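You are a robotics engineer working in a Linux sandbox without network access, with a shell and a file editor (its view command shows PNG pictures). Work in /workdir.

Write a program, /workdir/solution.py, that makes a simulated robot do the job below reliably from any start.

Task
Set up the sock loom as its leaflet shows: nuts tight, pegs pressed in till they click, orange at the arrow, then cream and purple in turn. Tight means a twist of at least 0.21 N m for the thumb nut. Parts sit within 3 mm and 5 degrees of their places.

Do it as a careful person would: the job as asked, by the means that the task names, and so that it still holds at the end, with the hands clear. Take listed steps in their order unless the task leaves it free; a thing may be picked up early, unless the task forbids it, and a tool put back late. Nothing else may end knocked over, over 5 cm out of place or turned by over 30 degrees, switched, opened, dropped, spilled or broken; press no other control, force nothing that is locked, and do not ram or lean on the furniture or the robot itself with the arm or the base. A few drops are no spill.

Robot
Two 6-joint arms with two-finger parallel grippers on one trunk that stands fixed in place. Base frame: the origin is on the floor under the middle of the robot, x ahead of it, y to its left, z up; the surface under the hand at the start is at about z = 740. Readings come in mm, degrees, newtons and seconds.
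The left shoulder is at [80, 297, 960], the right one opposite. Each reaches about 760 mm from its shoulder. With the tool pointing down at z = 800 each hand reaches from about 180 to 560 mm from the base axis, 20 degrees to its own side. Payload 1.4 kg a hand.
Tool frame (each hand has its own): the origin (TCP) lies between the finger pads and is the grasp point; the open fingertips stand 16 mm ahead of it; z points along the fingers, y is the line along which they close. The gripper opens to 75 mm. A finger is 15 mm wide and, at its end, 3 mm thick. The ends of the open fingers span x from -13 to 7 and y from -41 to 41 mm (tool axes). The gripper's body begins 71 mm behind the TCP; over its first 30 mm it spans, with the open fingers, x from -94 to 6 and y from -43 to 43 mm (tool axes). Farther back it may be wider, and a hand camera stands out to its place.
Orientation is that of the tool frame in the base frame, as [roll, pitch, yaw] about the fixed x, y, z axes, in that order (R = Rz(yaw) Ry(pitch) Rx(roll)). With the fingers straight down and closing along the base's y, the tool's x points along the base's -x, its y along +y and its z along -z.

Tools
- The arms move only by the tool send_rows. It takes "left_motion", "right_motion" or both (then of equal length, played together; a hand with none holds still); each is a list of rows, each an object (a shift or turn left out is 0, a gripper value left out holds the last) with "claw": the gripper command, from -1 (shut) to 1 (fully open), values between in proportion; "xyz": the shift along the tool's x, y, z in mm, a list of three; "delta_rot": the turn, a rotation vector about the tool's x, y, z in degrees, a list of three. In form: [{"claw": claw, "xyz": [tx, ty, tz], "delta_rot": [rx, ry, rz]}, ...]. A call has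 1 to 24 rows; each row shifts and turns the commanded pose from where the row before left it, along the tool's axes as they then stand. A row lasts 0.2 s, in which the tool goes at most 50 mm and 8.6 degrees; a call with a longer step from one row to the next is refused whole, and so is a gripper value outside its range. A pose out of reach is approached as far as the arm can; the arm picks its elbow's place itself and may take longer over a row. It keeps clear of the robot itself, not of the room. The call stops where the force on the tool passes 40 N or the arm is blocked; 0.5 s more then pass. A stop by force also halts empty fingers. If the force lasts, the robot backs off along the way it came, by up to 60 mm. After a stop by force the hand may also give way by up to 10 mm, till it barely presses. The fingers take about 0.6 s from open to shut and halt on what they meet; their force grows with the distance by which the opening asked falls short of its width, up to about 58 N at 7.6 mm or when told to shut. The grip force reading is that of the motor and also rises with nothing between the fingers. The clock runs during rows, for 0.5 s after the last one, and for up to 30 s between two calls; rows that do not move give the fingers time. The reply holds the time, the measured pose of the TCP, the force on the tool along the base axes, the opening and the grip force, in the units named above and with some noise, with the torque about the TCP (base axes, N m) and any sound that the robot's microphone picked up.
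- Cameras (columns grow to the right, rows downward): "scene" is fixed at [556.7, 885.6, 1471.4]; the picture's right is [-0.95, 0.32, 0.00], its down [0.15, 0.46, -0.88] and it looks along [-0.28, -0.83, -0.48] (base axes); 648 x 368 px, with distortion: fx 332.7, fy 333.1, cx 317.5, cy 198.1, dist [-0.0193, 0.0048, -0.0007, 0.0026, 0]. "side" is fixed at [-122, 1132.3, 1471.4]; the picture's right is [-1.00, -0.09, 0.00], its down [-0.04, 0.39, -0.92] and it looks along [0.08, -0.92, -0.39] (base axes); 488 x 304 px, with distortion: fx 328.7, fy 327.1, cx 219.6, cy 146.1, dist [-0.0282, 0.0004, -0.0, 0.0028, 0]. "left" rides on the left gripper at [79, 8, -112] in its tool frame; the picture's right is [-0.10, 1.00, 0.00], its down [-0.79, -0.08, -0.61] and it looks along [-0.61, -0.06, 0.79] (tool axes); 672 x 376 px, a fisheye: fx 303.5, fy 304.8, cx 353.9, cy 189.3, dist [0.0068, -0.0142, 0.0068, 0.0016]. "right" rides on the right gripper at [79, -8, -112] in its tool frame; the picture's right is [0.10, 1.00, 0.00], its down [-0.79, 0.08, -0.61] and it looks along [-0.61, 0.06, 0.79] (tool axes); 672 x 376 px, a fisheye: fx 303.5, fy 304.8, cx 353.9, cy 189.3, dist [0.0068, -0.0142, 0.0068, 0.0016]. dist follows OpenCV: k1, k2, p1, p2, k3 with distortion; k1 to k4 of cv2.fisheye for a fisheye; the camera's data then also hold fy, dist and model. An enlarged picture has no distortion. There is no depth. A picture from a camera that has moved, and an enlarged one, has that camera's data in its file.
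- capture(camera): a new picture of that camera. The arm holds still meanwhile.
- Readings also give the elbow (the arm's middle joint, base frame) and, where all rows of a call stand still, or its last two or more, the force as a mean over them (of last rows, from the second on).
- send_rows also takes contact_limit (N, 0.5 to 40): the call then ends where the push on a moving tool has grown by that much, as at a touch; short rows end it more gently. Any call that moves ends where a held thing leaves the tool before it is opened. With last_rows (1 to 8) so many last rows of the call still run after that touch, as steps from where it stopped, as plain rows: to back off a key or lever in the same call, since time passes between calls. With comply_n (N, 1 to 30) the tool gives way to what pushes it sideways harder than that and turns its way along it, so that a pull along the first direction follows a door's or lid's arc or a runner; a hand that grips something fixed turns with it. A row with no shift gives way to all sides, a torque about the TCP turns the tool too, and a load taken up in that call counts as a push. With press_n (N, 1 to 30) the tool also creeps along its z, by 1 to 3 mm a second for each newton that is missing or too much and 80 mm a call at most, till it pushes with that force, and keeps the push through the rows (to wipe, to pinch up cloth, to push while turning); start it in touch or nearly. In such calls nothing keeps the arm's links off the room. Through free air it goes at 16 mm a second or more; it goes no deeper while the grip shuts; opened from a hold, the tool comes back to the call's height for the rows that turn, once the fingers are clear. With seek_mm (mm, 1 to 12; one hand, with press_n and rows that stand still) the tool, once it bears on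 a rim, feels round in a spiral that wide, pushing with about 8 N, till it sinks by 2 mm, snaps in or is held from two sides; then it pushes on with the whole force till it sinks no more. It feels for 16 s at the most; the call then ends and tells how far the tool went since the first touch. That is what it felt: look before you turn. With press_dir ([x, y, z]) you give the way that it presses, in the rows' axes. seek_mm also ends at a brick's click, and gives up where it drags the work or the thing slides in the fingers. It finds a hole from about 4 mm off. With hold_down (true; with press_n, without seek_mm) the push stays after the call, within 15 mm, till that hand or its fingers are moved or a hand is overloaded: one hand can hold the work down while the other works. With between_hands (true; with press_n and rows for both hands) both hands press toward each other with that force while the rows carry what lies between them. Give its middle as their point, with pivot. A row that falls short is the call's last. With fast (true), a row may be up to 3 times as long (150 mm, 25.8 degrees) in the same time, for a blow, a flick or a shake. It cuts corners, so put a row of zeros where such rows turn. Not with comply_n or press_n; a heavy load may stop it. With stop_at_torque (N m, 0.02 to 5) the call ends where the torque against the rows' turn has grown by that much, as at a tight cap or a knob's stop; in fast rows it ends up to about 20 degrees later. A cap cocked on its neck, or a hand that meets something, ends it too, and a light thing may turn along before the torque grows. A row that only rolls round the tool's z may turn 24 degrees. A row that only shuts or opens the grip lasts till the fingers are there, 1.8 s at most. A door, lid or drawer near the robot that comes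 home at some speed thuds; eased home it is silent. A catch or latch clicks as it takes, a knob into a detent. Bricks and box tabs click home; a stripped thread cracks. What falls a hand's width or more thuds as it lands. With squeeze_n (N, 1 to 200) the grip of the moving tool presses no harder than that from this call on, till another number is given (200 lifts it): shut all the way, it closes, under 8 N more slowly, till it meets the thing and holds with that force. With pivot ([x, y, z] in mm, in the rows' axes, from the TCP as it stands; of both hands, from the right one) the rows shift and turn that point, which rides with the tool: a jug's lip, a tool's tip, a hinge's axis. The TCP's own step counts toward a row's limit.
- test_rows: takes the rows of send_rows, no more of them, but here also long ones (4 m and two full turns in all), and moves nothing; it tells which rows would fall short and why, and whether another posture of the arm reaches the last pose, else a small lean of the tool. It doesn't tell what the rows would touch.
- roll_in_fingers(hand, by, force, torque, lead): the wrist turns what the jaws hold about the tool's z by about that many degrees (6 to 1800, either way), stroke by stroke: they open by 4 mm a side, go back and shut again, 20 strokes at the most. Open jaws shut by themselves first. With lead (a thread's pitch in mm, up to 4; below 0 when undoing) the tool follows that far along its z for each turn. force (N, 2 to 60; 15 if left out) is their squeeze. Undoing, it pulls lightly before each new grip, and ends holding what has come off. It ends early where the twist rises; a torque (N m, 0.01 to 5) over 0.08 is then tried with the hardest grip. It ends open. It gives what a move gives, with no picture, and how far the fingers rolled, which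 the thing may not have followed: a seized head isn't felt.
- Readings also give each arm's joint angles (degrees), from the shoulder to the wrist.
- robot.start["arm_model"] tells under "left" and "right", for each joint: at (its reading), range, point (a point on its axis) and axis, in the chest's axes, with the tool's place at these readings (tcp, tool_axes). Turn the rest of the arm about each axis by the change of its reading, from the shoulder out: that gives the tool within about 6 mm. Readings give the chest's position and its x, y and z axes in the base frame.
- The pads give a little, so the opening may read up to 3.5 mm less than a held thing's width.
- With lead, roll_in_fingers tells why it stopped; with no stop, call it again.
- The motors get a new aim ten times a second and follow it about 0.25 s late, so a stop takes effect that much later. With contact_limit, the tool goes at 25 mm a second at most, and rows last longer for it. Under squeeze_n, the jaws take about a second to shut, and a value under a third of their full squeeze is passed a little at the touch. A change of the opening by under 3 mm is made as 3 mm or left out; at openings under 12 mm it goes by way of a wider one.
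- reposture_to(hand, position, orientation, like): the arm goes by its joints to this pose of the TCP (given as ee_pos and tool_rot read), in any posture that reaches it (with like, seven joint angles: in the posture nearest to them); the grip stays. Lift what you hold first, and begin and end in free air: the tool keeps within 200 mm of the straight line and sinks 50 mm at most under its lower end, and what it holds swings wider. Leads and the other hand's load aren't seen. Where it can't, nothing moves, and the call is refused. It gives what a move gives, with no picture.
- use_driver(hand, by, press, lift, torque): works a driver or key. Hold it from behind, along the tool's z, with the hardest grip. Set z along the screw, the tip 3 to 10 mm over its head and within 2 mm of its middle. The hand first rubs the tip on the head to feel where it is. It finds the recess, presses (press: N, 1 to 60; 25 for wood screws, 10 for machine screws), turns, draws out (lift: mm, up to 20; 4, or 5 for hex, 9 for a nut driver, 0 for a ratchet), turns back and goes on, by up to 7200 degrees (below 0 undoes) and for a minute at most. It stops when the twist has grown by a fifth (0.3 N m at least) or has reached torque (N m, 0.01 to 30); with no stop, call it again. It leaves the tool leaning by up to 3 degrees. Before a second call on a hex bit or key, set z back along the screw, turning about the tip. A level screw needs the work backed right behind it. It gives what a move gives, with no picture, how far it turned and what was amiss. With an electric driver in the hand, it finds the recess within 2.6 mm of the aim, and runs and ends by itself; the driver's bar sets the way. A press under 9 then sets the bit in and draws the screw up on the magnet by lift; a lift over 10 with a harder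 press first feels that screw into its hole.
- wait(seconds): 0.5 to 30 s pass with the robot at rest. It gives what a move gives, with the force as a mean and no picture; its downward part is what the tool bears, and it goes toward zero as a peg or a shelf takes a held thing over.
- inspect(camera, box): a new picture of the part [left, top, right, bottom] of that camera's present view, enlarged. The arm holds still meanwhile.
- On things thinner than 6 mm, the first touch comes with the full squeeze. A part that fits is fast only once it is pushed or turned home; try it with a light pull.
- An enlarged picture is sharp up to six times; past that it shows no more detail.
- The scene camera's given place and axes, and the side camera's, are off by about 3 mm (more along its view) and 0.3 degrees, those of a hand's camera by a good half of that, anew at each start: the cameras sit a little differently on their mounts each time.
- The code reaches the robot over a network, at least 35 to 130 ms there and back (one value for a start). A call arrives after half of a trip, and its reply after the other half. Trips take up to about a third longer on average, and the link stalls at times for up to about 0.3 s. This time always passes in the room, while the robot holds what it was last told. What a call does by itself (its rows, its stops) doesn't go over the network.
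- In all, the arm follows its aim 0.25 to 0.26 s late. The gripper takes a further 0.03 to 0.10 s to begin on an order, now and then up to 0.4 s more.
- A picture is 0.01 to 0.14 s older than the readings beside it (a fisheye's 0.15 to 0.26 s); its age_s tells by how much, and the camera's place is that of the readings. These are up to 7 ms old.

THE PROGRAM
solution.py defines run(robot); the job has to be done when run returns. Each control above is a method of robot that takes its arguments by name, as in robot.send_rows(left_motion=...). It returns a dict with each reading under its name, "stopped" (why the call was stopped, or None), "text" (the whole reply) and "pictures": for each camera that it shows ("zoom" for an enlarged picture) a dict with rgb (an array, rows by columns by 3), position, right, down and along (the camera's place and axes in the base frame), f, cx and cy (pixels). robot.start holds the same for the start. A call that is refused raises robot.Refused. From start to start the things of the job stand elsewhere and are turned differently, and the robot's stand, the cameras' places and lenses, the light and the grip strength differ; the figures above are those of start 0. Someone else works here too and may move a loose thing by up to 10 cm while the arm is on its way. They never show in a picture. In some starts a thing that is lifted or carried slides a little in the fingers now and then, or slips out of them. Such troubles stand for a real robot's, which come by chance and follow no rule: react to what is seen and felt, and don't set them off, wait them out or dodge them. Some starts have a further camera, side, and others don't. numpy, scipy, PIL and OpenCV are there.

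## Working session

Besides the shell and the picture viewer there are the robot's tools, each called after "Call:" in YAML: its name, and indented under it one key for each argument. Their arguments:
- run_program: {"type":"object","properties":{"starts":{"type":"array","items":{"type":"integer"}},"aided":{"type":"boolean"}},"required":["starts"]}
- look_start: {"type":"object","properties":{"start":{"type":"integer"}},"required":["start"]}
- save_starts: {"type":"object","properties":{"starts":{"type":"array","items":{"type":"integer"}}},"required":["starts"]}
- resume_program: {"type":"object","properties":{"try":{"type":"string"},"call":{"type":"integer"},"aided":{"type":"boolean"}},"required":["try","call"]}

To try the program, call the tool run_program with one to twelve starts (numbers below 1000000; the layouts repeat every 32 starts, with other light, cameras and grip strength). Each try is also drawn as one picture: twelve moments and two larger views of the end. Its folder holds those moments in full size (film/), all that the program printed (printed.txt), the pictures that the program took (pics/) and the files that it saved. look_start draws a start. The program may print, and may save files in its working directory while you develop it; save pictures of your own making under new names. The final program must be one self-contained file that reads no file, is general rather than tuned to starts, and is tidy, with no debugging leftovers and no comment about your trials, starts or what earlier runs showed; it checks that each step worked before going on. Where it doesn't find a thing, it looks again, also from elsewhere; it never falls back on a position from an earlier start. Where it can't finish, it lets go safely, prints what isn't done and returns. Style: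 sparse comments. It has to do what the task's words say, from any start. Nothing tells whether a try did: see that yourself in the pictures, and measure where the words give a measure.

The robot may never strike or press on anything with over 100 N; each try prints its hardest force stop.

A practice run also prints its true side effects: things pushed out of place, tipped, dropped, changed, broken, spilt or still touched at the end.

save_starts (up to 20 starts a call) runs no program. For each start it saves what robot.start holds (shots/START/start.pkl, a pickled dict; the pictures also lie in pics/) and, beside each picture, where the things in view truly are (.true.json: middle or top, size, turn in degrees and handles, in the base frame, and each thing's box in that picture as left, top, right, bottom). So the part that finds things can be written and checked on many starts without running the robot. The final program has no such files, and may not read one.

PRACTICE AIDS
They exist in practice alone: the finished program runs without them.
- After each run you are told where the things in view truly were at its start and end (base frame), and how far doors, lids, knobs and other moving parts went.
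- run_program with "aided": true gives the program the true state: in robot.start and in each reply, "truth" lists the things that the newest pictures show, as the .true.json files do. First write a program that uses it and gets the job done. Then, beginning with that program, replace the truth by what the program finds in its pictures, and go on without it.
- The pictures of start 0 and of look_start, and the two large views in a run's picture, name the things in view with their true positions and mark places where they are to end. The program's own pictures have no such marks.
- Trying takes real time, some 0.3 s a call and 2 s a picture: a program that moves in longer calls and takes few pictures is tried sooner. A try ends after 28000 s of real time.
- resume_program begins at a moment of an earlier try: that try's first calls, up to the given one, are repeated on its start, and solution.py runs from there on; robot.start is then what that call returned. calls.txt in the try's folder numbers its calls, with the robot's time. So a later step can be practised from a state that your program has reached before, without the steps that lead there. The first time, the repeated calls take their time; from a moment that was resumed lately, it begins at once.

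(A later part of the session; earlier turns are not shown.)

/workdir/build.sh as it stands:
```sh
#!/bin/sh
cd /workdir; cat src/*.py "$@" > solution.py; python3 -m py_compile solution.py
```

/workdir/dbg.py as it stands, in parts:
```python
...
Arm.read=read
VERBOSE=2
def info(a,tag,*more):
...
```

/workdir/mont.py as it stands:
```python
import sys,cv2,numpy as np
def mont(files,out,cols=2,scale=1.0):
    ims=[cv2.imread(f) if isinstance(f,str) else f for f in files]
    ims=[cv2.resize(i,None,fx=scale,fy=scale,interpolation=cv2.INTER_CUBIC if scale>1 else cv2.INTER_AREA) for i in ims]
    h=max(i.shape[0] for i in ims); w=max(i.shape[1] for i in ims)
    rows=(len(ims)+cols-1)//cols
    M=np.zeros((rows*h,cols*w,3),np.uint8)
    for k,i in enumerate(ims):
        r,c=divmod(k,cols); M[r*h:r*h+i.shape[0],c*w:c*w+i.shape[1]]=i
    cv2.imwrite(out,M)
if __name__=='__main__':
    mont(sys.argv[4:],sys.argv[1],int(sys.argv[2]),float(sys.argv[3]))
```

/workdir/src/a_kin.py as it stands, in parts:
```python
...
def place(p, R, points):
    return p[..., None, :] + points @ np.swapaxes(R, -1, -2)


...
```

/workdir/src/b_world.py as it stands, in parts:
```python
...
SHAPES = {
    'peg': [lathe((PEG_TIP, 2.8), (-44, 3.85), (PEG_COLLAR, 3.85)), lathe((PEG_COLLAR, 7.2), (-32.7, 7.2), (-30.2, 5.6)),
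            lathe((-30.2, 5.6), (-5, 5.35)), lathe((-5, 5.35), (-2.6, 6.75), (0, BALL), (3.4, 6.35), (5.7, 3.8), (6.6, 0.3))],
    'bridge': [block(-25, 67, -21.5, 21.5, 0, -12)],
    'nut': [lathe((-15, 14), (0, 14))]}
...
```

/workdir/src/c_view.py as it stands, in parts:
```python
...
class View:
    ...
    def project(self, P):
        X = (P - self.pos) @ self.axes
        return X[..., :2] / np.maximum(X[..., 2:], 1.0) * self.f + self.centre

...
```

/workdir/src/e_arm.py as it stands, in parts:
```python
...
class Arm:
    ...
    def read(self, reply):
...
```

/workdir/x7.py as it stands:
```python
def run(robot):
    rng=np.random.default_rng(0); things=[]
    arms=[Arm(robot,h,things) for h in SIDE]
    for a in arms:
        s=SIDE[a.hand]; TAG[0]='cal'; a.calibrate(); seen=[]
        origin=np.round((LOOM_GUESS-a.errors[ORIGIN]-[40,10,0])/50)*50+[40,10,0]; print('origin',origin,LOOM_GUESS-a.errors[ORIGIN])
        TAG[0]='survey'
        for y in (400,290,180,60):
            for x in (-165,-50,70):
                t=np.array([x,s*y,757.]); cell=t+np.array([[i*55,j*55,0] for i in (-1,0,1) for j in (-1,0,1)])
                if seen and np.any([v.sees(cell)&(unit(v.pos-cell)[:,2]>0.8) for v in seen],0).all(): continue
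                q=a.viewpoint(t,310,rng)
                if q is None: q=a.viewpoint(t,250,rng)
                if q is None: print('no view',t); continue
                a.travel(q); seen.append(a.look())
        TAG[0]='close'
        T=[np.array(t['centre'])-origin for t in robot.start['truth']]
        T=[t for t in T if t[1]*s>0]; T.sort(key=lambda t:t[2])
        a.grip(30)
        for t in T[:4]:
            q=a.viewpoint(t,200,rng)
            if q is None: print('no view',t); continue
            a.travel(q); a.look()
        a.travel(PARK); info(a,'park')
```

```bash
cd /workdir && cat > dv.py <<'E'
import sys,pickle,glob,cv2,numpy as np
from mont import mont
import importlib.util
def module():
    src=''.join(open(f).read() for f in sorted(glob.glob('/workdir/src/*.py')))
    open('/workdir/v/sol_mod.py','w').write(src); sys.path.insert(0,'/workdir/v'); import sol_mod; return sol_mod
def load(run):
    V=[];f=open(f'/workdir/runs/{run}/views.pkl','rb')
    while True:
        try: V.append(pickle.load(f))
        except EOFError: break
    F=sorted(glob.glob(f'/workdir/runs/{run}/pics/*zoom*.png'),key=lambda s:int(s.split('/')[-1].split('_')[0]))
    for d,n in zip(V,F): d['file']=n
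    return V
def view(S,d):
    d=dict(d);d['rgb']=cv2.imread(d['file'])[...,::-1]
    v=S.View(d,d['hand'],d['opening']);v.pos,v.axes=d['pos'],d['axes'];v.raw=d['rgb'][...,::-1].copy();return v
def draw(S,v,im,things,col=(0,255,0)):
    for k,c,p,R,s in things:
        for part in S.SHAPES[k]:
            uv=v.project(S.place(p,R,part))
            if np.abs(uv).max()<3000: cv2.polylines(im,[cv2.convexHull((uv*8).astype(np.int32))],True,col,1,cv2.LINE_AA,3)
if __name__=='__main__':
    S=module();V=load(sys.argv[1]);ims=[]
    for i in sys.argv[4:]:
        d=V[int(i.rstrip('t'))];v=view(S,d);im=v.raw
        if i.endswith('t'): draw(S,v,im,d['things']+d.get('extra',[]))
        if d.get('mask'): im[v.free<.5]//=2
        im=im[::-1,::-1].copy();cv2.putText(im,'%s %s'%(i,d['tag']),(10,30),0,1,(0,0,255),2);ims.append(im)
    mont(ims,'/workdir/v/a.png',int(sys.argv[2]),float(sys.argv[3]))
E
ls runs/013_start0/pics | tail -4; ls runs/013_start0/pics/*zoom*.png | wc -l; du -sh runs; df -h /workdir | tail -1; python3 dv.py 013_start0 6 0.4 4 5 6 7 8 9 10 11 12 13 14 19 20 21 22 23 24 25 26 27 28 29 30; python3 -c "
from dv import *
V=load('013_start0');print(V[5]['truth'])" | cut -c1-600
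```

```text
080_zoom.json
080_zoom.png
083_zoom.json
083_zoom.png
31
629M	runs
/dev/vda        252G  2.1G   80G   3% /
[{'name': 'loom bridge', 'centre': [257.0, 87.0, 757.0], 'size': [92.0, 43.0, 12.0], 'yaw': 77.0, 'tilt': 0, 'foot_top_z': [751.0, 763.0]}, {'name': 'loom bridge', 'centre': [305.0, -237.0, 757.0], 'size': [92.0, 43.0, 12.0], 'yaw': -90.0, 'tilt': 0, 'foot_top_z': [751.0, 763.0]}, {'name': 'thumb nut', 'centre': [315.0, -50.0, 758.0], 'size': [28.0, 28.0, 15.0], 'yaw': -90.0, 'tilt': 0, 'foot_top_z': [751.0, 766.0]}, {'name': 'thumb nut', 'centre': [299.0, -102.0, 758.0], 'size': [28.0, 28.0, 15.0], 'yaw': 110.0, 'tilt': 0, 'foot_top_z': [751.0, 766.0]}, {'name': 'loom peg', 'centre': [375.0, 
```

View /workdir/v/a.png

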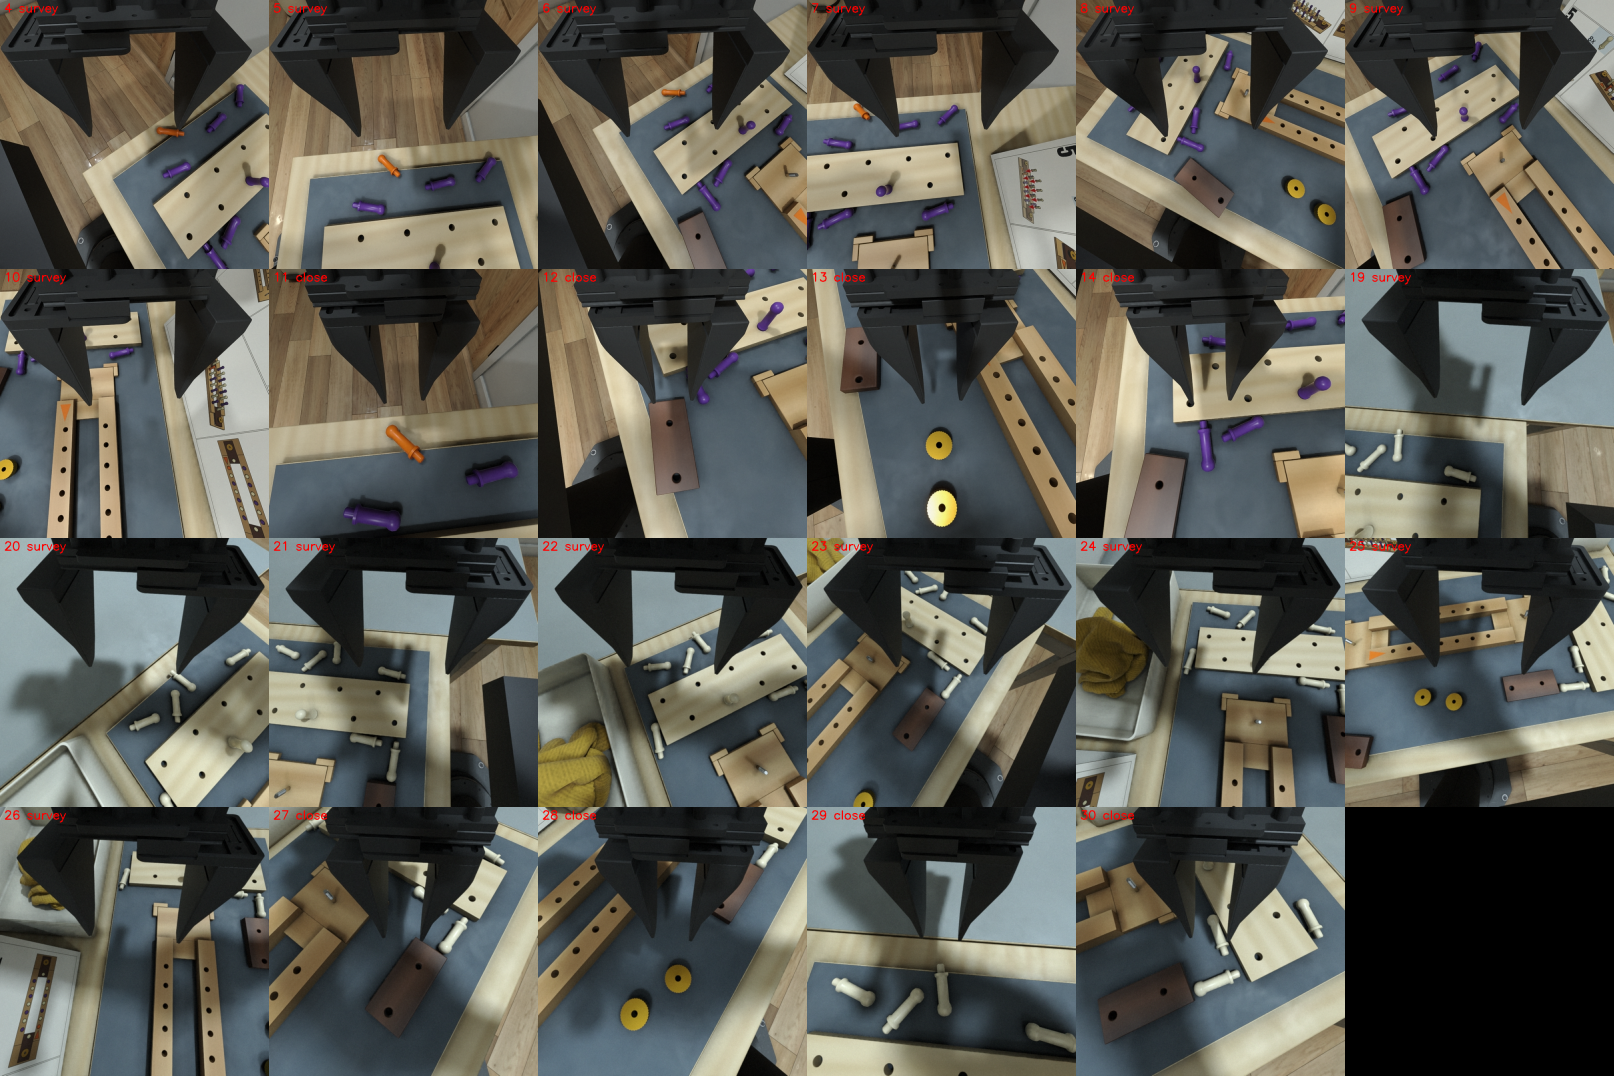

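```bash
cd /workdir && sed -i 's/^VERBOSE=2/VERBOSE=1/' dbg.py && sed -i "s/; print('origin',origin,LOOM_GUESS-a.errors\[ORIGIN\])//; s/; info(a,'park')/; print('origin',LOOM_GUESS-a.errors[ORIGIN])/" x7.py && sed -i "s/origin=np.round(.*/origin=ORG if a.hand=='right' else np.round((LOOM_GUESS-a.errors[ORIGIN]-[40,10,0])\/50)*50+[40,10,0]; ORG=origin/" x7.py && ./build.sh dbg.py x7.py
```

```text
(no output)
```

Call:
run_program:
  starts: [33,3,37,6,71,40,9,106,43,12,77,46]
  aided: true

```text
start 33: the program ran to its end; ended at 97 s after 70 calls; force stops 0; side effects: none; picture: runs/014_start33/film.png
truly, at the start (base frame, mm): loom bridge middle [232.0, 64.0, 754.0], turned 89.0 degrees; loom bridge middle [336.0, -280.0, 757.0], turned 70.0 degrees; thumb nut middle [290.0, -65.0, 758.0], turned 126.0 degrees; thumb nut middle [333.0, -142.0, 758.0], turned -173.0 degrees; loom peg middle [397.0, 230.0, 779.0], turned -90.0 degrees; loom peg middle [355.0, -443.0, 758.0], turned -79.0 degrees; loom peg middle [308.0, 149.0, 758.0], turned -95.0 degrees; loom peg middle [295.0, -365.0, 779.0], turned -90.0 degrees; loom peg middle [370.0, 277.0, 758.0], turned 5.0 degrees; loom peg middle [230.0, -470.0, 753.0], turned -127.0 degrees; loom peg middle [363.0, 185.0, 779.0], turned -90.0 degrees; loom peg middle [363.0, -365.0, 779.0], turned -90.0 degrees; loom peg middle [431.0, 185.0, 779.0], turned -90.0 degrees; loom peg middle [410.0, -321.0, 758.0], turned -75.0 degrees; loom peg middle [422.0, 305.0, 758.0], turned 44.0 degrees; loom peg middle [432.0, -468.0, 758.0], turned 23.0 degrees
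truly, at the end (base frame, mm): loom bridge middle [232.0, 64.0, 754.0], turned 89.0 degrees; loom bridge middle [336.0, -280.0, 757.0], turned 70.0 degrees; thumb nut middle [290.0, -65.0, 758.0], turned 126.0 degrees; thumb nut middle [333.0, -142.0, 758.0], turned -173.0 degrees; loom peg middle [397.0, 230.0, 779.0], turned -90.0 degrees; loom peg middle [355.0, -443.0, 758.0], turned -79.0 degrees; loom peg middle [308.0, 149.0, 758.0], turned -95.0 degrees; loom peg middle [295.0, -365.0, 779.0], turned -90.0 degrees; loom peg middle [370.0, 277.0, 758.0], turned 5.0 degrees; loom peg middle [230.0, -470.0, 753.0], turned -127.0 degrees; loom peg middle [363.0, 185.0, 779.0], turned -90.0 degrees; loom peg middle [363.0, -365.0, 779.0], turned -90.0 degrees; loom peg middle [431.0, 185.0, 779.0], turned -90.0 degrees; loom peg middle [410.0, -321.0, 758.0], turned -75.0 degrees; loom peg middle [422.0, 305.0, 758.0], turned 44.0 degrees; loom peg middle [432.0, -468.0, 758.0], turned 23.0 degrees
origin [432.7 -88.    0.1]
origin [421.8 -87.9   3.3]

start 3: the program ran to its end; ended at 109 s after 73 calls; force stops 0; side effects: none; picture: runs/014_start3/film.png
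truly, at the start (base frame, mm): loom bridge middle [328.0, 120.0, 753.0], turned 93.0 degrees; loom bridge middle [411.0, -373.0, 757.0], turned 25.0 degrees; thumb nut middle [448.0, -139.0, 758.0], turned 80.0 degrees; thumb nut middle [446.0, -234.0, 758.0], turned -163.0 degrees; loom peg middle [523.0, 211.0, 758.0], turned 56.0 degrees; loom peg middle [506.0, -610.0, 753.0], turned -167.0 degrees; loom peg middle [395.0, 85.0, 779.0], turned -90.0 degrees; loom peg middle [410.0, -435.0, 758.0], turned -91.0 degrees; loom peg middle [450.0, 228.0, 754.0], turned 156.0 degrees; loom peg middle [415.0, -550.0, 758.0], turned -118.0 degrees; loom peg middle [463.0, 85.0, 779.0], turned -90.0 degrees; loom peg middle [463.0, -465.0, 779.0], turned -90.0 degrees; loom peg middle [481.0, 52.0, 758.0], turned -105.0 degrees; loom peg middle [551.0, -432.0, 758.0], turned -100.0 degrees; loom peg middle [557.0, 189.0, 758.0], turned -171.0 degrees; loom peg middle [565.0, -510.0, 779.0], turned -90.0 degrees
truly, at the end (base frame, mm): loom bridge middle [328.0, 120.0, 753.0], turned 93.0 degrees; loom bridge middle [411.0, -373.0, 757.0], turned 25.0 degrees; thumb nut middle [448.0, -139.0, 758.0], turned 80.0 degrees; thumb nut middle [446.0, -234.0, 758.0], turned -163.0 degrees; loom peg middle [523.0, 211.0, 758.0], turned 56.0 degrees; loom peg middle [506.0, -610.0, 753.0], turned -167.0 degrees; loom peg middle [395.0, 85.0, 779.0], turned -90.0 degrees; loom peg middle [410.0, -435.0, 758.0], turned -91.0 degrees; loom peg middle [450.0, 228.0, 754.0], turned 156.0 degrees; loom peg middle [415.0, -550.0, 758.0], turned -118.0 degrees; loom peg middle [463.0, 85.0, 779.0], turned -90.0 degrees; loom peg middle [463.0, -465.0, 779.0], turned -90.0 degrees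; loom peg middle [481.0, 52.0, 758.0], turned -105.0 degrees; loom peg middle [551.0, -432.0, 758.0], turned -100.0 degrees; loom peg middle [557.0, 189.0, 758.0], turned -171.0 degrees; loom peg middle [565.0, -510.0, 779.0], turned -90.0 degrees
origin [ 539.2 -191.3    1.5]
origin [ 538.7 -189.9    0.3]

start 37: the program ran to its end; ended at 99 s after 70 calls; force stops 0; side effects: none; picture: runs/014_start37/film.png
truly, at the start (base frame, mm): loom bridge middle [380.0, 74.0, 757.0], turned -168.0 degrees; loom bridge middle [405.0, -188.0, 757.0], turned -90.0 degrees; thumb nut middle [415.0, 0.0, 758.0], turned -90.0 degrees; thumb nut middle [415.0, -80.0, 758.0], turned -90.0 degrees; loom peg middle [447.0, 321.0, 758.0], turned -124.0 degrees; loom peg middle [496.0, -440.0, 758.0], turned -105.0 degrees; loom peg middle [432.0, 196.0, 758.0], turned -121.0 degrees; loom peg middle [428.0, -278.0, 758.0], turned -107.0 degrees; loom peg middle [416.0, 317.0, 758.0], turned -115.0 degrees; loom peg middle [430.0, -462.0, 747.0], turned -90.0 degrees; loom peg middle [509.0, 200.0, 758.0], turned -84.0 degrees; loom peg middle [463.0, -315.0, 779.0], turned -90.0 degrees; loom peg middle [576.0, 195.0, 758.0], turned 62.0 degrees; loom peg middle [531.0, -315.0, 779.0], turned -90.0 degrees; loom peg middle [565.0, 280.0, 779.0], turned -90.0 degrees; loom peg middle [589.0, -459.0, 753.0], turned -55.0 degrees
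truly, at the end (base frame, mm): loom bridge middle [380.0, 74.0, 757.0], turned -168.0 degrees; loom bridge middle [405.0, -188.0, 757.0], turned -90.0 degrees; thumb nut middle [415.0, 0.0, 758.0], turned -90.0 degrees; thumb nut middle [415.0, -80.0, 758.0], turned -90.0 degrees; loom peg middle [447.0, 321.0, 758.0], turned -124.0 degrees; loom peg middle [496.0, -440.0, 758.0], turned -105.0 degrees; loom peg middle [432.0, 196.0, 758.0], turned -121.0 degrees; loom peg middle [428.0, -278.0, 758.0], turned -107.0 degrees; loom peg middle [416.0, 317.0, 758.0], turned -115.0 degrees; loom peg middle [430.0, -462.0, 747.0], turned -90.0 degrees; loom peg middle [509.0, 200.0, 758.0], turned -84.0 degrees; loom peg middle [463.0, -315.0, 779.0], turned -90.0 degrees; loom peg middle [576.0, 195.0, 758.0], turned 62.0 degrees; loom peg middle [531.0, -315.0, 779.0], turned -92.0 degrees; loom peg middle [565.0, 280.0, 779.0], turned -90.0 degrees; loom peg middle [589.0, -459.0, 753.0], turned -55.0 degrees
origin [540.8 -38.2  -0.1]
origin [529.1 -41.7   2.4]

start 6: the program ran to its end; ended at 100 s after 71 calls; force stops 0; side effects: none; picture: runs/014_start6/film.png
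truly, at the start (base frame, mm): loom bridge middle [255.0, 62.0, 757.0], turned -90.0 degrees; loom bridge middle [501.0, -222.0, 757.0], turned -108.0 degrees; thumb nut middle [265.0, -50.0, 758.0], turned -90.0 degrees; thumb nut middle [252.0, -146.0, 758.0], turned -43.0 degrees; loom peg middle [361.0, 340.0, 747.0], turned 79.0 degrees; loom peg middle [382.0, -547.0, 747.0], turned -65.0 degrees; loom peg middle [210.0, 213.0, 758.0], turned -166.0 degrees; loom peg middle [245.0, -365.0, 779.0], turned -90.0 degrees; loom peg middle [287.0, 303.0, 758.0], turned -9.0 degrees; loom peg middle [241.0, -535.0, 747.0], turned 89.0 degrees; loom peg middle [313.0, 185.0, 779.0], turned -90.0 degrees; loom peg middle [306.0, -335.0, 758.0], turned -90.0 degrees; loom peg middle [381.0, 185.0, 779.0], turned -90.0 degrees; loom peg middle [381.0, -365.0, 779.0], turned -90.0 degrees; loom peg middle [466.0, 296.0, 758.0], turned -105.0 degrees; loom peg middle [430.0, -483.0, 758.0], turned -112.0 degrees
truly, at the end (base frame, mm): loom bridge middle [255.0, 62.0, 757.0], turned -90.0 degrees; loom bridge middle [501.0, -222.0, 757.0], turned -108.0 degrees; thumb nut middle [265.0, -50.0, 758.0], turned -90.0 degrees; thumb nut middle [252.0, -146.0, 758.0], turned -43.0 degrees; loom peg middle [361.0, 340.0, 747.0], turned 79.0 degrees; loom peg middle [382.0, -547.0, 747.0], turned -65.0 degrees; loom peg middle [210.0, 213.0, 758.0], turned -166.0 degrees; loom peg middle [245.0, -365.0, 779.0], turned -90.0 degrees; loom peg middle [287.0, 303.0, 758.0], turned -9.0 degrees; loom peg middle [241.0, -535.0, 747.0], turned 89.0 degrees; loom peg middle [313.0, 185.0, 779.0], turned -90.0 degrees; loom peg middle [306.0, -335.0, 758.0], turned -90.0 degrees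; loom peg middle [381.0, 185.0, 779.0], turned -75.0 degrees; loom peg middle [381.0, -365.0, 779.0], turned -90.0 degrees; loom peg middle [466.0, 296.0, 758.0], turned -105.0 degrees; loom peg middle [430.0, -483.0, 758.0], turned -112.0 degrees
origin [387.2 -88.7   1.5]
origin [372.6 -93.   -0.4]

start 71: the program ran to its end; ended at 104 s after 72 calls; force stops 0; side effects: none; picture: runs/014_start71/film.png
truly, at the start (base frame, mm): loom bridge middle [320.0, 28.0, 757.0], turned 102.0 degrees; loom bridge middle [340.0, -340.0, 757.0], turned -160.0 degrees; thumb nut middle [346.0, -101.0, 758.0], turned 99.0 degrees; thumb nut middle [346.0, -164.0, 758.0], turned 15.0 degrees; loom peg middle [415.0, 240.0, 758.0], turned -140.0 degrees; loom peg middle [467.0, -492.0, 758.0], turned -84.0 degrees; loom peg middle [301.0, 114.0, 758.0], turned 149.0 degrees; loom peg middle [345.0, -415.0, 779.0], turned -90.0 degrees; loom peg middle [370.0, 266.0, 757.0], turned -179.0 degrees; loom peg middle [346.0, -494.0, 758.0], turned -105.0 degrees; loom peg middle [442.0, 103.0, 758.0], turned 90.0 degrees; loom peg middle [413.0, -368.0, 758.0], turned -177.0 degrees; loom peg middle [499.0, 95.0, 758.0], turned 147.0 degrees; loom peg middle [482.0, -383.0, 758.0], turned -109.0 degrees; loom peg middle [492.0, 255.0, 758.0], turned -86.0 degrees; loom peg middle [515.0, -460.0, 779.0], turned -90.0 degrees
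truly, at the end (base frame, mm): loom bridge middle [320.0, 28.0, 757.0], turned 102.0 degrees; loom bridge middle [340.0, -340.0, 757.0], turned -160.0 degrees; thumb nut middle [346.0, -101.0, 758.0], turned 99.0 degrees; thumb nut middle [346.0, -164.0, 758.0], turned 15.0 degrees; loom peg middle [415.0, 240.0, 758.0], turned -140.0 degrees; loom peg middle [467.0, -492.0, 758.0], turned -84.0 degrees; loom peg middle [301.0, 114.0, 758.0], turned 149.0 degrees; loom peg middle [345.0, -415.0, 779.0], turned -90.0 degrees; loom peg middle [370.0, 266.0, 757.0], turned -179.0 degrees; loom peg middle [346.0, -494.0, 758.0], turned -105.0 degrees; loom peg middle [442.0, 103.0, 758.0], turned 90.0 degrees; loom peg middle [413.0, -368.0, 758.0], turned -177.0 degrees; loom peg middle [499.0, 95.0, 758.0], turned 147.0 degrees; loom peg middle [482.0, -383.0, 758.0], turned -109.0 degrees; loom peg middle [492.0, 255.0, 758.0], turned -86.0 degrees; loom peg middle [515.0, -460.0, 779.0], turned -90.0 degrees
origin [ 492.  -134.8    0. ]
origin [ 472.5 -139.5    0.3]

start 40: the program ran to its end; ended at 104 s after 72 calls; force stops 0; side effects: none; picture: runs/014_start40/film.png
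truly, at the start (base frame, mm): loom bridge middle [367.0, 70.0, 757.0], turned 166.0 degrees; loom bridge middle [382.0, -234.0, 757.0], turned 37.0 degrees; thumb nut middle [398.0, -24.0, 758.0], turned 42.0 degrees; thumb nut middle [406.0, -109.0, 758.0], turned -60.0 degrees; loom peg middle [523.0, 337.0, 747.0], turned 80.0 degrees; loom peg middle [472.0, -454.0, 758.0], turned -139.0 degrees; loom peg middle [445.0, 150.0, 758.0], turned -84.0 degrees; loom peg middle [430.0, -325.0, 758.0], turned 128.0 degrees; loom peg middle [353.0, 242.0, 758.0], turned 152.0 degrees; loom peg middle [376.0, -490.0, 758.0], turned 110.0 degrees; loom peg middle [463.0, 185.0, 779.0], turned -90.0 degrees; loom peg middle [463.0, -365.0, 779.0], turned -90.0 degrees; loom peg middle [543.0, 154.0, 758.0], turned -94.0 degrees; loom peg middle [531.0, -365.0, 779.0], turned -90.0 degrees; loom peg middle [547.0, 288.0, 758.0], turned 167.0 degrees; loom peg middle [616.0, -452.0, 758.0], turned -132.0 degrees
truly, at the end (base frame, mm): loom bridge middle [344.0, 34.0, 757.0], turned 168.0 degrees; loom bridge middle [372.0, -269.0, 757.0], turned 39.0 degrees; thumb nut middle [379.0, -59.0, 758.0], turned 44.0 degrees; thumb nut middle [390.0, -143.0, 758.0], turned -58.0 degrees; loom peg middle [523.0, 337.0, 747.0], turned 80.0 degrees; loom peg middle [460.0, -495.0, 758.0], turned -136.0 degrees; loom peg middle [422.0, 94.0, 758.0], turned 97.0 degrees; loom peg middle [419.0, -353.0, 758.0], turned 130.0 degrees; loom peg middle [326.0, 205.0, 758.0], turned 64.0 degrees; loom peg middle [371.0, -515.0, 758.0], turned 113.0 degrees; loom peg middle [436.0, 153.0, 779.0], turned -71.0 degrees; loom peg middle [457.0, -397.0, 779.0], turned -88.0 degrees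; loom peg middle [517.0, 127.0, 758.0], turned 70.0 degrees; loom peg middle [525.0, -394.0, 779.0], turned -88.0 degrees; loom peg middle [520.0, 258.0, 758.0], turned -10.0 degrees; loom peg middle [605.0, -488.0, 758.0], turned -130.0 degrees
origin [527.1 -90.4  -5.8]
origin [ 523.6 -140.1    2.6]

start 9: the program ran to its end; ended at 95 s after 72 calls; force stops 0; side effects: none; picture: runs/014_start9/film.png
truly, at the start (base frame, mm): loom bridge middle [386.0, 120.0, 756.0], turned -104.0 degrees; loom bridge middle [684.0, -95.0, 757.0], turned -93.0 degrees; thumb nut middle [460.0, 50.0, 758.0], turned -54.0 degrees; thumb nut middle [432.0, -39.0, 758.0], turned -171.0 degrees; loom peg middle [581.0, 323.0, 758.0], turned -145.0 degrees; loom peg middle [547.0, -360.0, 779.0], turned -90.0 degrees; loom peg middle [482.0, 182.0, 758.0], turned 27.0 degrees; loom peg middle [445.0, -315.0, 779.0], turned -90.0 degrees; loom peg middle [459.0, 327.0, 758.0], turned 151.0 degrees; loom peg middle [487.0, -392.0, 758.0], turned -99.0 degrees; loom peg middle [520.0, 189.0, 758.0], turned 151.0 degrees; loom peg middle [513.0, -315.0, 779.0], turned -90.0 degrees; loom peg middle [578.0, 193.0, 758.0], turned 142.0 degrees; loom peg middle [560.0, -275.0, 758.0], turned -141.0 degrees; loom peg middle [642.0, 312.0, 758.0], turned -87.0 degrees; loom peg middle [563.0, -424.0, 758.0], turned 126.0 degrees
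truly, at the end (base frame, mm): loom bridge middle [386.0, 120.0, 756.0], turned -104.0 degrees; loom bridge middle [684.0, -95.0, 757.0], turned -93.0 degrees; thumb nut middle [460.0, 50.0, 758.0], turned -54.0 degrees; thumb nut middle [432.0, -39.0, 758.0], turned -171.0 degrees; loom peg middle [581.0, 323.0, 758.0], turned -145.0 degrees; loom peg middle [547.0, -361.0, 779.0], turned -106.0 degrees; loom peg middle [482.0, 182.0, 758.0], turned 27.0 degrees; loom peg middle [445.0, -315.0, 779.0], turned -90.0 degrees; loom peg middle [459.0, 327.0, 758.0], turned 151.0 degrees; loom peg middle [487.0, -392.0, 758.0], turned -99.0 degrees; loom peg middle [520.0, 189.0, 758.0], turned 151.0 degrees; loom peg middle [513.0, -315.0, 779.0], turned -90.0 degrees; loom peg middle [578.0, 193.0, 758.0], turned 142.0 degrees; loom peg middle [560.0, -276.0, 758.0], turned -140.0 degrees; loom peg middle [642.0, 312.0, 758.0], turned -87.0 degrees; loom peg middle [563.0, -424.0, 758.0], turned 126.0 degrees
origin [586.  -41.    0.5]
origin [601.4 -40.2  -0.4]

start 106: the program ran to its end; ended at 99 s after 72 calls; force stops 0; side effects: none; picture: runs/014_start106/film.png
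truly, at the start (base frame, mm): loom bridge middle [327.0, 61.0, 757.0], turned -1.0 degrees; loom bridge middle [603.0, -248.0, 757.0], turned 113.0 degrees; thumb nut middle [365.0, -50.0, 758.0], turned -90.0 degrees; thumb nut middle [341.0, -116.0, 758.0], turned -7.0 degrees; loom peg middle [463.0, 264.0, 758.0], turned 103.0 degrees; loom peg middle [392.0, -446.0, 758.0], turned -110.0 degrees; loom peg middle [307.0, 158.0, 758.0], turned -29.0 degrees; loom peg middle [364.0, -328.0, 758.0], turned -112.0 degrees; loom peg middle [314.0, 246.0, 758.0], turned 164.0 degrees; loom peg middle [309.0, -405.0, 758.0], turned -25.0 degrees; loom peg middle [413.0, 185.0, 779.0], turned -90.0 degrees; loom peg middle [421.0, -292.0, 758.0], turned 6.0 degrees; loom peg middle [501.0, 156.0, 758.0], turned 92.0 degrees; loom peg middle [448.0, -324.0, 758.0], turned -64.0 degrees; loom peg middle [497.0, 312.0, 758.0], turned 75.0 degrees; loom peg middle [502.0, -480.0, 758.0], turned 98.0 degrees
truly, at the end (base frame, mm): loom bridge middle [327.0, 61.0, 757.0], turned -1.0 degrees; loom bridge middle [603.0, -248.0, 757.0], turned 113.0 degrees; thumb nut middle [365.0, -50.0, 758.0], turned -90.0 degrees; thumb nut middle [341.0, -116.0, 758.0], turned -7.0 degrees; loom peg middle [463.0, 264.0, 758.0], turned 103.0 degrees; loom peg middle [392.0, -446.0, 758.0], turned -110.0 degrees; loom peg middle [307.0, 158.0, 758.0], turned -29.0 degrees; loom peg middle [364.0, -328.0, 758.0], turned -112.0 degrees; loom peg middle [314.0, 246.0, 758.0], turned 164.0 degrees; loom peg middle [309.0, -405.0, 758.0], turned -25.0 degrees; loom peg middle [413.0, 185.0, 779.0], turned -90.0 degrees; loom peg middle [421.0, -292.0, 758.0], turned 6.0 degrees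; loom peg middle [501.0, 156.0, 758.0], turned 92.0 degrees; loom peg middle [448.0, -324.0, 758.0], turned -64.0 degrees; loom peg middle [497.0, 312.0, 758.0], turned 75.0 degrees; loom peg middle [502.0, -480.0, 758.0], turned 98.0 degrees
origin [499.  -91.7  -2.1]
origin [492.4 -92.2  -0.8]

start 43: the program ran to its end; ended at 107 s after 71 calls; force stops 0; side effects: none; picture: runs/014_start43/film.png
truly, at the start (base frame, mm): loom bridge middle [247.0, 46.0, 757.0], turned 39.0 degrees; loom bridge middle [494.0, -269.0, 757.0], turned -84.0 degrees; thumb nut middle [265.0, -100.0, 758.0], turned -90.0 degrees; thumb nut middle [292.0, -153.0, 758.0], turned 123.0 degrees; loom peg middle [375.0, 218.0, 758.0], turned 63.0 degrees; loom peg middle [362.0, -529.0, 758.0], turned -95.0 degrees; loom peg middle [210.0, 114.0, 758.0], turned -21.0 degrees; loom peg middle [305.0, -328.0, 758.0], turned -155.0 degrees; loom peg middle [275.0, 291.0, 747.0], turned -81.0 degrees; loom peg middle [182.0, -447.0, 753.0], turned 140.0 degrees; loom peg middle [343.0, 99.0, 758.0], turned -95.0 degrees; loom peg middle [336.0, -373.0, 758.0], turned -119.0 degrees; loom peg middle [390.0, 95.0, 758.0], turned 54.0 degrees; loom peg middle [381.0, -415.0, 779.0], turned -90.0 degrees; loom peg middle [477.0, 243.0, 758.0], turned 1.0 degrees; loom peg middle [419.0, -546.0, 757.0], turned 22.0 degrees
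truly, at the end (base frame, mm): loom bridge middle [247.0, 46.0, 757.0], turned 39.0 degrees; loom bridge middle [494.0, -269.0, 757.0], turned -84.0 degrees; thumb nut middle [265.0, -100.0, 758.0], turned -90.0 degrees; thumb nut middle [292.0, -153.0, 758.0], turned 123.0 degrees; loom peg middle [375.0, 218.0, 758.0], turned 63.0 degrees; loom peg middle [362.0, -529.0, 758.0], turned -95.0 degrees; loom peg middle [210.0, 114.0, 758.0], turned -21.0 degrees; loom peg middle [305.0, -328.0, 758.0], turned -155.0 degrees; loom peg middle [275.0, 291.0, 747.0], turned -81.0 degrees; loom peg middle [182.0, -447.0, 753.0], turned 140.0 degrees; loom peg middle [343.0, 99.0, 758.0], turned -95.0 degrees; loom peg middle [336.0, -373.0, 758.0], turned -119.0 degrees; loom peg middle [390.0, 95.0, 758.0], turned 54.0 degrees; loom peg middle [381.0, -415.0, 779.0], turned -90.0 degrees; loom peg middle [477.0, 243.0, 758.0], turned 1.0 degrees; loom peg middle [419.0, -546.0, 757.0], turned 22.0 degrees
origin [ 363.9 -142.8    1.9]
origin [ 380.4 -139.5    0.2]

start 12: the program ran to its end; ended at 97 s after 70 calls; force stops 0; side effects: none; picture: runs/014_start12/film.png
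truly, at the start (base frame, mm): loom bridge middle [277.0, -54.0, 757.0], turned 39.0 degrees; loom bridge middle [541.0, -261.0, 757.0], turned 95.0 degrees; thumb nut middle [347.0, -214.0, 758.0], turned -89.0 degrees; thumb nut middle [301.0, -234.0, 758.0], turned -78.0 degrees; loom peg middle [387.0, 112.0, 758.0], turned 100.0 degrees; loom peg middle [383.0, -607.0, 758.0], turned -132.0 degrees; loom peg middle [264.0, 53.0, 758.0], turned -176.0 degrees; loom peg middle [290.0, -479.0, 758.0], turned -114.0 degrees; loom peg middle [324.0, 134.0, 758.0], turned -137.0 degrees; loom peg middle [308.0, -597.0, 758.0], turned 80.0 degrees; loom peg middle [444.0, -20.0, 762.0], turned 6.0 degrees; loom peg middle [363.0, -515.0, 779.0], turned -90.0 degrees; loom peg middle [477.0, -4.0, 758.0], turned -120.0 degrees; loom peg middle [456.0, -476.0, 758.0], turned 107.0 degrees; loom peg middle [471.0, 112.0, 758.0], turned 89.0 degrees; loom peg middle [458.0, -630.0, 758.0], turned -116.0 degrees
truly, at the end (base frame, mm): loom bridge middle [277.0, -54.0, 757.0], turned 39.0 degrees; loom bridge middle [541.0, -261.0, 757.0], turned 95.0 degrees; thumb nut middle [347.0, -214.0, 758.0], turned -89.0 degrees; thumb nut middle [301.0, -234.0, 758.0], turned -78.0 degrees; loom peg middle [387.0, 112.0, 758.0], turned 100.0 degrees; loom peg middle [383.0, -607.0, 758.0], turned -132.0 degrees; loom peg middle [264.0, 53.0, 758.0], turned -176.0 degrees; loom peg middle [290.0, -479.0, 758.0], turned -114.0 degrees; loom peg middle [324.0, 134.0, 758.0], turned -137.0 degrees; loom peg middle [308.0, -597.0, 758.0], turned 80.0 degrees; loom peg middle [444.0, -20.0, 762.0], turned 6.0 degrees; loom peg middle [357.0, -509.0, 782.0], turned -88.0 degrees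; loom peg middle [477.0, -4.0, 758.0], turned -120.0 degrees; loom peg middle [456.0, -476.0, 758.0], turned 107.0 degrees; loom peg middle [471.0, 112.0, 758.0], turned 89.0 degrees; loom peg middle [458.0, -630.0, 758.0], turned -116.0 degrees
origin [ 448.  -239.7   -3.7]
origin [ 434.9 -239.1    1.9]

start 77: the program ran to its end; ended at 112 s after 74 calls; force stops 0; side effects: none; picture: runs/014_start77/film.png
truly, at the start (base frame, mm): loom bridge middle [353.0, 16.0, 757.0], turned -19.0 degrees; loom bridge middle [398.0, -262.0, 757.0], turned 10.0 degrees; thumb nut middle [415.0, -50.0, 758.0], turned -90.0 degrees; thumb nut middle [382.0, -117.0, 758.0], turned -150.0 degrees; loom peg middle [524.0, 281.0, 758.0], turned 138.0 degrees; loom peg middle [478.0, -457.0, 758.0], turned -26.0 degrees; loom peg middle [379.0, 117.0, 758.0], turned 32.0 degrees; loom peg middle [387.0, -316.0, 758.0], turned 145.0 degrees; loom peg middle [360.0, 211.0, 758.0], turned -179.0 degrees; loom peg middle [391.0, -474.0, 758.0], turned 58.0 degrees; loom peg middle [455.0, 127.0, 758.0], turned 96.0 degrees; loom peg middle [443.0, -328.0, 758.0], turned 88.0 degrees; loom peg middle [501.0, 148.0, 758.0], turned 63.0 degrees; loom peg middle [518.0, -324.0, 758.0], turned 103.0 degrees; loom peg middle [585.0, 271.0, 758.0], turned 76.0 degrees; loom peg middle [583.0, -466.0, 758.0], turned 86.0 degrees
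truly, at the end (base frame, mm): loom bridge middle [353.0, 16.0, 757.0], turned -19.0 degrees; loom bridge middle [398.0, -262.0, 757.0], turned 10.0 degrees; thumb nut middle [415.0, -50.0, 758.0], turned -90.0 degrees; thumb nut middle [382.0, -117.0, 758.0], turned -150.0 degrees; loom peg middle [524.0, 281.0, 758.0], turned 138.0 degrees; loom peg middle [478.0, -457.0, 758.0], turned -26.0 degrees; loom peg middle [379.0, 117.0, 758.0], turned 32.0 degrees; loom peg middle [387.0, -316.0, 758.0], turned 145.0 degrees; loom peg middle [360.0, 211.0, 758.0], turned -179.0 degrees; loom peg middle [391.0, -474.0, 758.0], turned 58.0 degrees; loom peg middle [455.0, 127.0, 758.0], turned 96.0 degrees; loom peg middle [443.0, -328.0, 758.0], turned 88.0 degrees; loom peg middle [501.0, 148.0, 758.0], turned 63.0 degrees; loom peg middle [518.0, -324.0, 758.0], turned 103.0 degrees; loom peg middle [585.0, 271.0, 758.0], turned 76.0 degrees; loom peg middle [583.0, -466.0, 758.0], turned 86.0 degrees
origin [532.1 -93.    0.3]
origin [534.2 -87.8   1.3]

start 46: the program ran to its end; ended at 102 s after 72 calls; force stops 0; side effects: none; picture: runs/014_start46/film.png
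truly, at the start (base frame, mm): loom bridge middle [416.0, 101.0, 757.0], turned 52.0 degrees; loom bridge middle [405.0, -238.0, 757.0], turned -90.0 degrees; thumb nut middle [433.0, -24.0, 758.0], turned -7.0 degrees; thumb nut middle [403.0, -153.0, 758.0], turned 160.0 degrees; loom peg middle [496.0, 329.0, 753.0], turned 128.0 degrees; loom peg middle [514.0, -462.0, 758.0], turned -61.0 degrees; loom peg middle [395.0, 185.0, 779.0], turned -90.0 degrees; loom peg middle [419.0, -308.0, 758.0], turned 151.0 degrees; loom peg middle [315.0, 238.0, 748.0], turned -16.0 degrees; loom peg middle [397.0, -450.0, 758.0], turned -85.0 degrees; loom peg middle [490.0, 151.0, 758.0], turned 85.0 degrees; loom peg middle [474.0, -320.0, 758.0], turned 98.0 degrees; loom peg middle [531.0, 185.0, 779.0], turned -90.0 degrees; loom peg middle [543.0, -327.0, 758.0], turned 75.0 degrees; loom peg middle [553.0, 290.0, 758.0], turned -170.0 degrees; loom peg middle [565.0, -410.0, 779.0], turned -90.0 degrees
truly, at the end (base frame, mm): loom bridge middle [416.0, 101.0, 757.0], turned 52.0 degrees; loom bridge middle [405.0, -238.0, 757.0], turned -90.0 degrees; thumb nut middle [433.0, -24.0, 758.0], turned -7.0 degrees; thumb nut middle [403.0, -153.0, 758.0], turned 160.0 degrees; loom peg middle [496.0, 329.0, 753.0], turned 128.0 degrees; loom peg middle [514.0, -462.0, 758.0], turned -61.0 degrees; loom peg middle [395.0, 185.0, 779.0], turned -90.0 degrees; loom peg middle [419.0, -308.0, 758.0], turned 151.0 degrees; loom peg middle [315.0, 238.0, 748.0], turned -16.0 degrees; loom peg middle [397.0, -450.0, 758.0], turned -85.0 degrees; loom peg middle [490.0, 151.0, 758.0], turned 85.0 degrees; loom peg middle [474.0, -320.0, 758.0], turned 98.0 degrees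; loom peg middle [531.0, 185.0, 779.0], turned -90.0 degrees; loom peg middle [543.0, -327.0, 758.0], turned 75.0 degrees; loom peg middle [553.0, 290.0, 758.0], turned -170.0 degrees; loom peg middle [565.0, -410.0, 779.0], turned -90.0 degrees
origin [536.  -92.5   0.1]
origin [528.3 -85.    1.9]
```

```bash
cd /workdir; python3 - <<'E'
from dv import *
np.set_printoptions(precision=1,suppress=True,linewidth=170)
V=load('014_start40')
for d in V:
    T=[(t['name'][:10],t['centre']) for t in (d['truth'] or []) if 'peg' not in t['name']]
    print(d['n'],d['tag'],d['hand'],d['t'],d['holes'],d['tool'][0]-d['before'][0],T[:2])
print({t['name'] for d in V for t in d['truth'] or []})
E
```

```text
0 cal left 3.5 17 [-48.3 -40.3   0.7] [('loom bridg', [367.0, 70.0, 757.0]), ('loom bridg', [382.0, -234.0, 757.0])]
1 cal left 6.2 12 [-1.5  1.8 -0.9] [('loom bridg', [367.0, 70.0, 757.0]), ('loom bridg', [382.0, -234.0, 757.0])]
2 cal left 9.3 7 [ 1.  -2.1  0.2] [('loom bridg', [367.0, 70.0, 757.0]), ('loom bridg', [382.0, -234.0, 757.0])]
3 cal left 12.3 5 [-1.3  0.6 -0.9] [('loom bridg', [367.0, 70.0, 757.0]), ('loom bridg', [382.0, -234.0, 757.0])]
4 survey left 15.4 5 [1.1 4.4 2.4] [('loom bridg', [367.0, 70.0, 757.0]), ('loom bridg', [382.0, -234.0, 757.0])]
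5 survey left 17.6 5 [ 0.5 -0.2  0.3] [('loom bridg', [367.0, 70.0, 757.0]), ('loom bridg', [382.0, -234.0, 757.0])]
6 survey left 20.0 4 [-0.2  0.9  0.2] [('loom bridg', [367.0, 70.0, 757.0]), ('loom bridg', [382.0, -234.0, 757.0])]
7 survey left 22.9 7 [-9.5 -1.2 -6.1] [('loom bridg', [367.0, 70.0, 757.0]), ('loom bridg', [382.0, -234.0, 757.0])]
8 survey left 26.1 11 [ 0.1  0.7 -0.7] [('loom bridg', [367.0, 70.0, 757.0]), ('loom bridg', [382.0, -234.0, 757.0])]
9 survey left 29.4 8 [-0.7 -0.9  1.3] [('loom bridg', [367.0, 70.0, 757.0]), ('loom bridg', [382.0, -234.0, 757.0])]
10 survey left 32.2 10 [-0.2 -0.5 -0.4] [('loom bridg', [367.0, 70.0, 757.0]), ('loom bridg', [382.0, -234.0, 757.0])]
11 survey left 34.6 11 [ 1.9 -1.4  2. ] [('loom bridg', [367.0, 70.0, 757.0]), ('loom bridg', [382.0, -234.0, 757.0])]
12 close left 39.9 0 [-1.2  0.1 -0.3] [('loom bridg', [367.0, 70.0, 757.0]), ('loom bridg', [382.0, -234.0, 757.0])]
13 close left 43.1 0 [0. 0. 0.] [('loom bridg', [344.0, 34.0, 757.0]), ('loom bridg', [372.0, -269.0, 757.0])]
14 close left 45.1 0 [0. 0. 0.] [('loom bridg', [344.0, 34.0, 757.0]), ('loom bridg', [372.0, -269.0, 757.0])]
15 close left 47.6 0 [0. 0. 0.] [('loom bridg', [344.0, 34.0, 757.0]), ('loom bridg', [372.0, -269.0, 757.0])]
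16 cal right 54.2 16 [-44.6 -14.7   2.3] [('loom bridg', [344.0, 34.0, 757.0]), ('loom bridg', [372.0, -269.0, 757.0])]
17 cal right 57.0 12 [ 2.5 -5.  -1.6] [('loom bridg', [344.0, 34.0, 757.0]), ('loom bridg', [372.0, -269.0, 757.0])]
18 cal right 60.0 6 [-0.4  1.7 -0.2] [('loom bridg', [344.0, 34.0, 757.0]), ('loom bridg', [372.0, -269.0, 757.0])]
19 cal right 63.0 3 [ 0.3 -1.3 -0.6] [('loom bridg', [344.0, 34.0, 757.0]), ('loom bridg', [372.0, -269.0, 757.0])]
20 survey right 66.7 0 [0.1 0.  0.1] [('loom bridg', [344.0, 34.0, 757.0]), ('loom bridg', [372.0, -269.0, 757.0])]
21 survey right 68.7 4 [-2.3 -3.  -0.5] [('loom bridg', [344.0, 34.0, 757.0]), ('loom bridg', [372.0, -269.0, 757.0])]
22 survey right 70.8 4 [-1.6  0.3 -0.3] [('loom bridg', [344.0, 34.0, 757.0]), ('loom bridg', [372.0, -269.0, 757.0])]
23 survey right 73.4 5 [ 0.7 -0.1 -0.3] [('loom bridg', [344.0, 34.0, 757.0]), ('loom bridg', [372.0, -269.0, 757.0])]
24 survey right 76.2 4 [ 0.2 -0.2  0.1] [('loom bridg', [344.0, 34.0, 757.0]), ('loom bridg', [372.0, -269.0, 757.0])]
25 survey right 79.1 7 [ 0.1 -0.6  0.1] [('loom bridg', [344.0, 34.0, 757.0]), ('loom bridg', [372.0, -269.0, 757.0])]
26 survey right 81.9 8 [ 0.3 -0.5 -0.9] [('loom bridg', [344.0, 34.0, 757.0]), ('loom bridg', [372.0, -269.0, 757.0])]
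27 survey right 84.9 11 [ 0.6  0.5 -0.1] [('loom bridg', [344.0, 34.0, 757.0]), ('loom bridg', [372.0, -269.0, 757.0])]
28 survey right 87.8 14 [-0.5  1.2  0.3] [('loom bridg', [344.0, 34.0, 757.0]), ('loom bridg', [372.0, -269.0, 757.0])]
29 close right 92.0 0 [ 0.  -0.6 -0.1] [('loom bridg', [344.0, 34.0, 757.0]), ('loom bridg', [372.0, -269.0, 757.0])]
30 close right 94.3 7 [ 0.8  0.7 -0.6] [('loom bridg', [344.0, 34.0, 757.0]), ('loom bridg', [372.0, -269.0, 757.0])]
31 close right 97.9 3 [-0.1 -1.   0.6] [('loom bridg', [344.0, 34.0, 757.0]), ('loom bridg', [372.0, -269.0, 757.0])]
32 close right 100.7 5 [-0.6  0.6 -0.5] [('loom bridg', [344.0, 34.0, 757.0]), ('loom bridg', [372.0, -269.0, 757.0])]
{'loom peg', 'loom bridge', 'thumb nut'}
```

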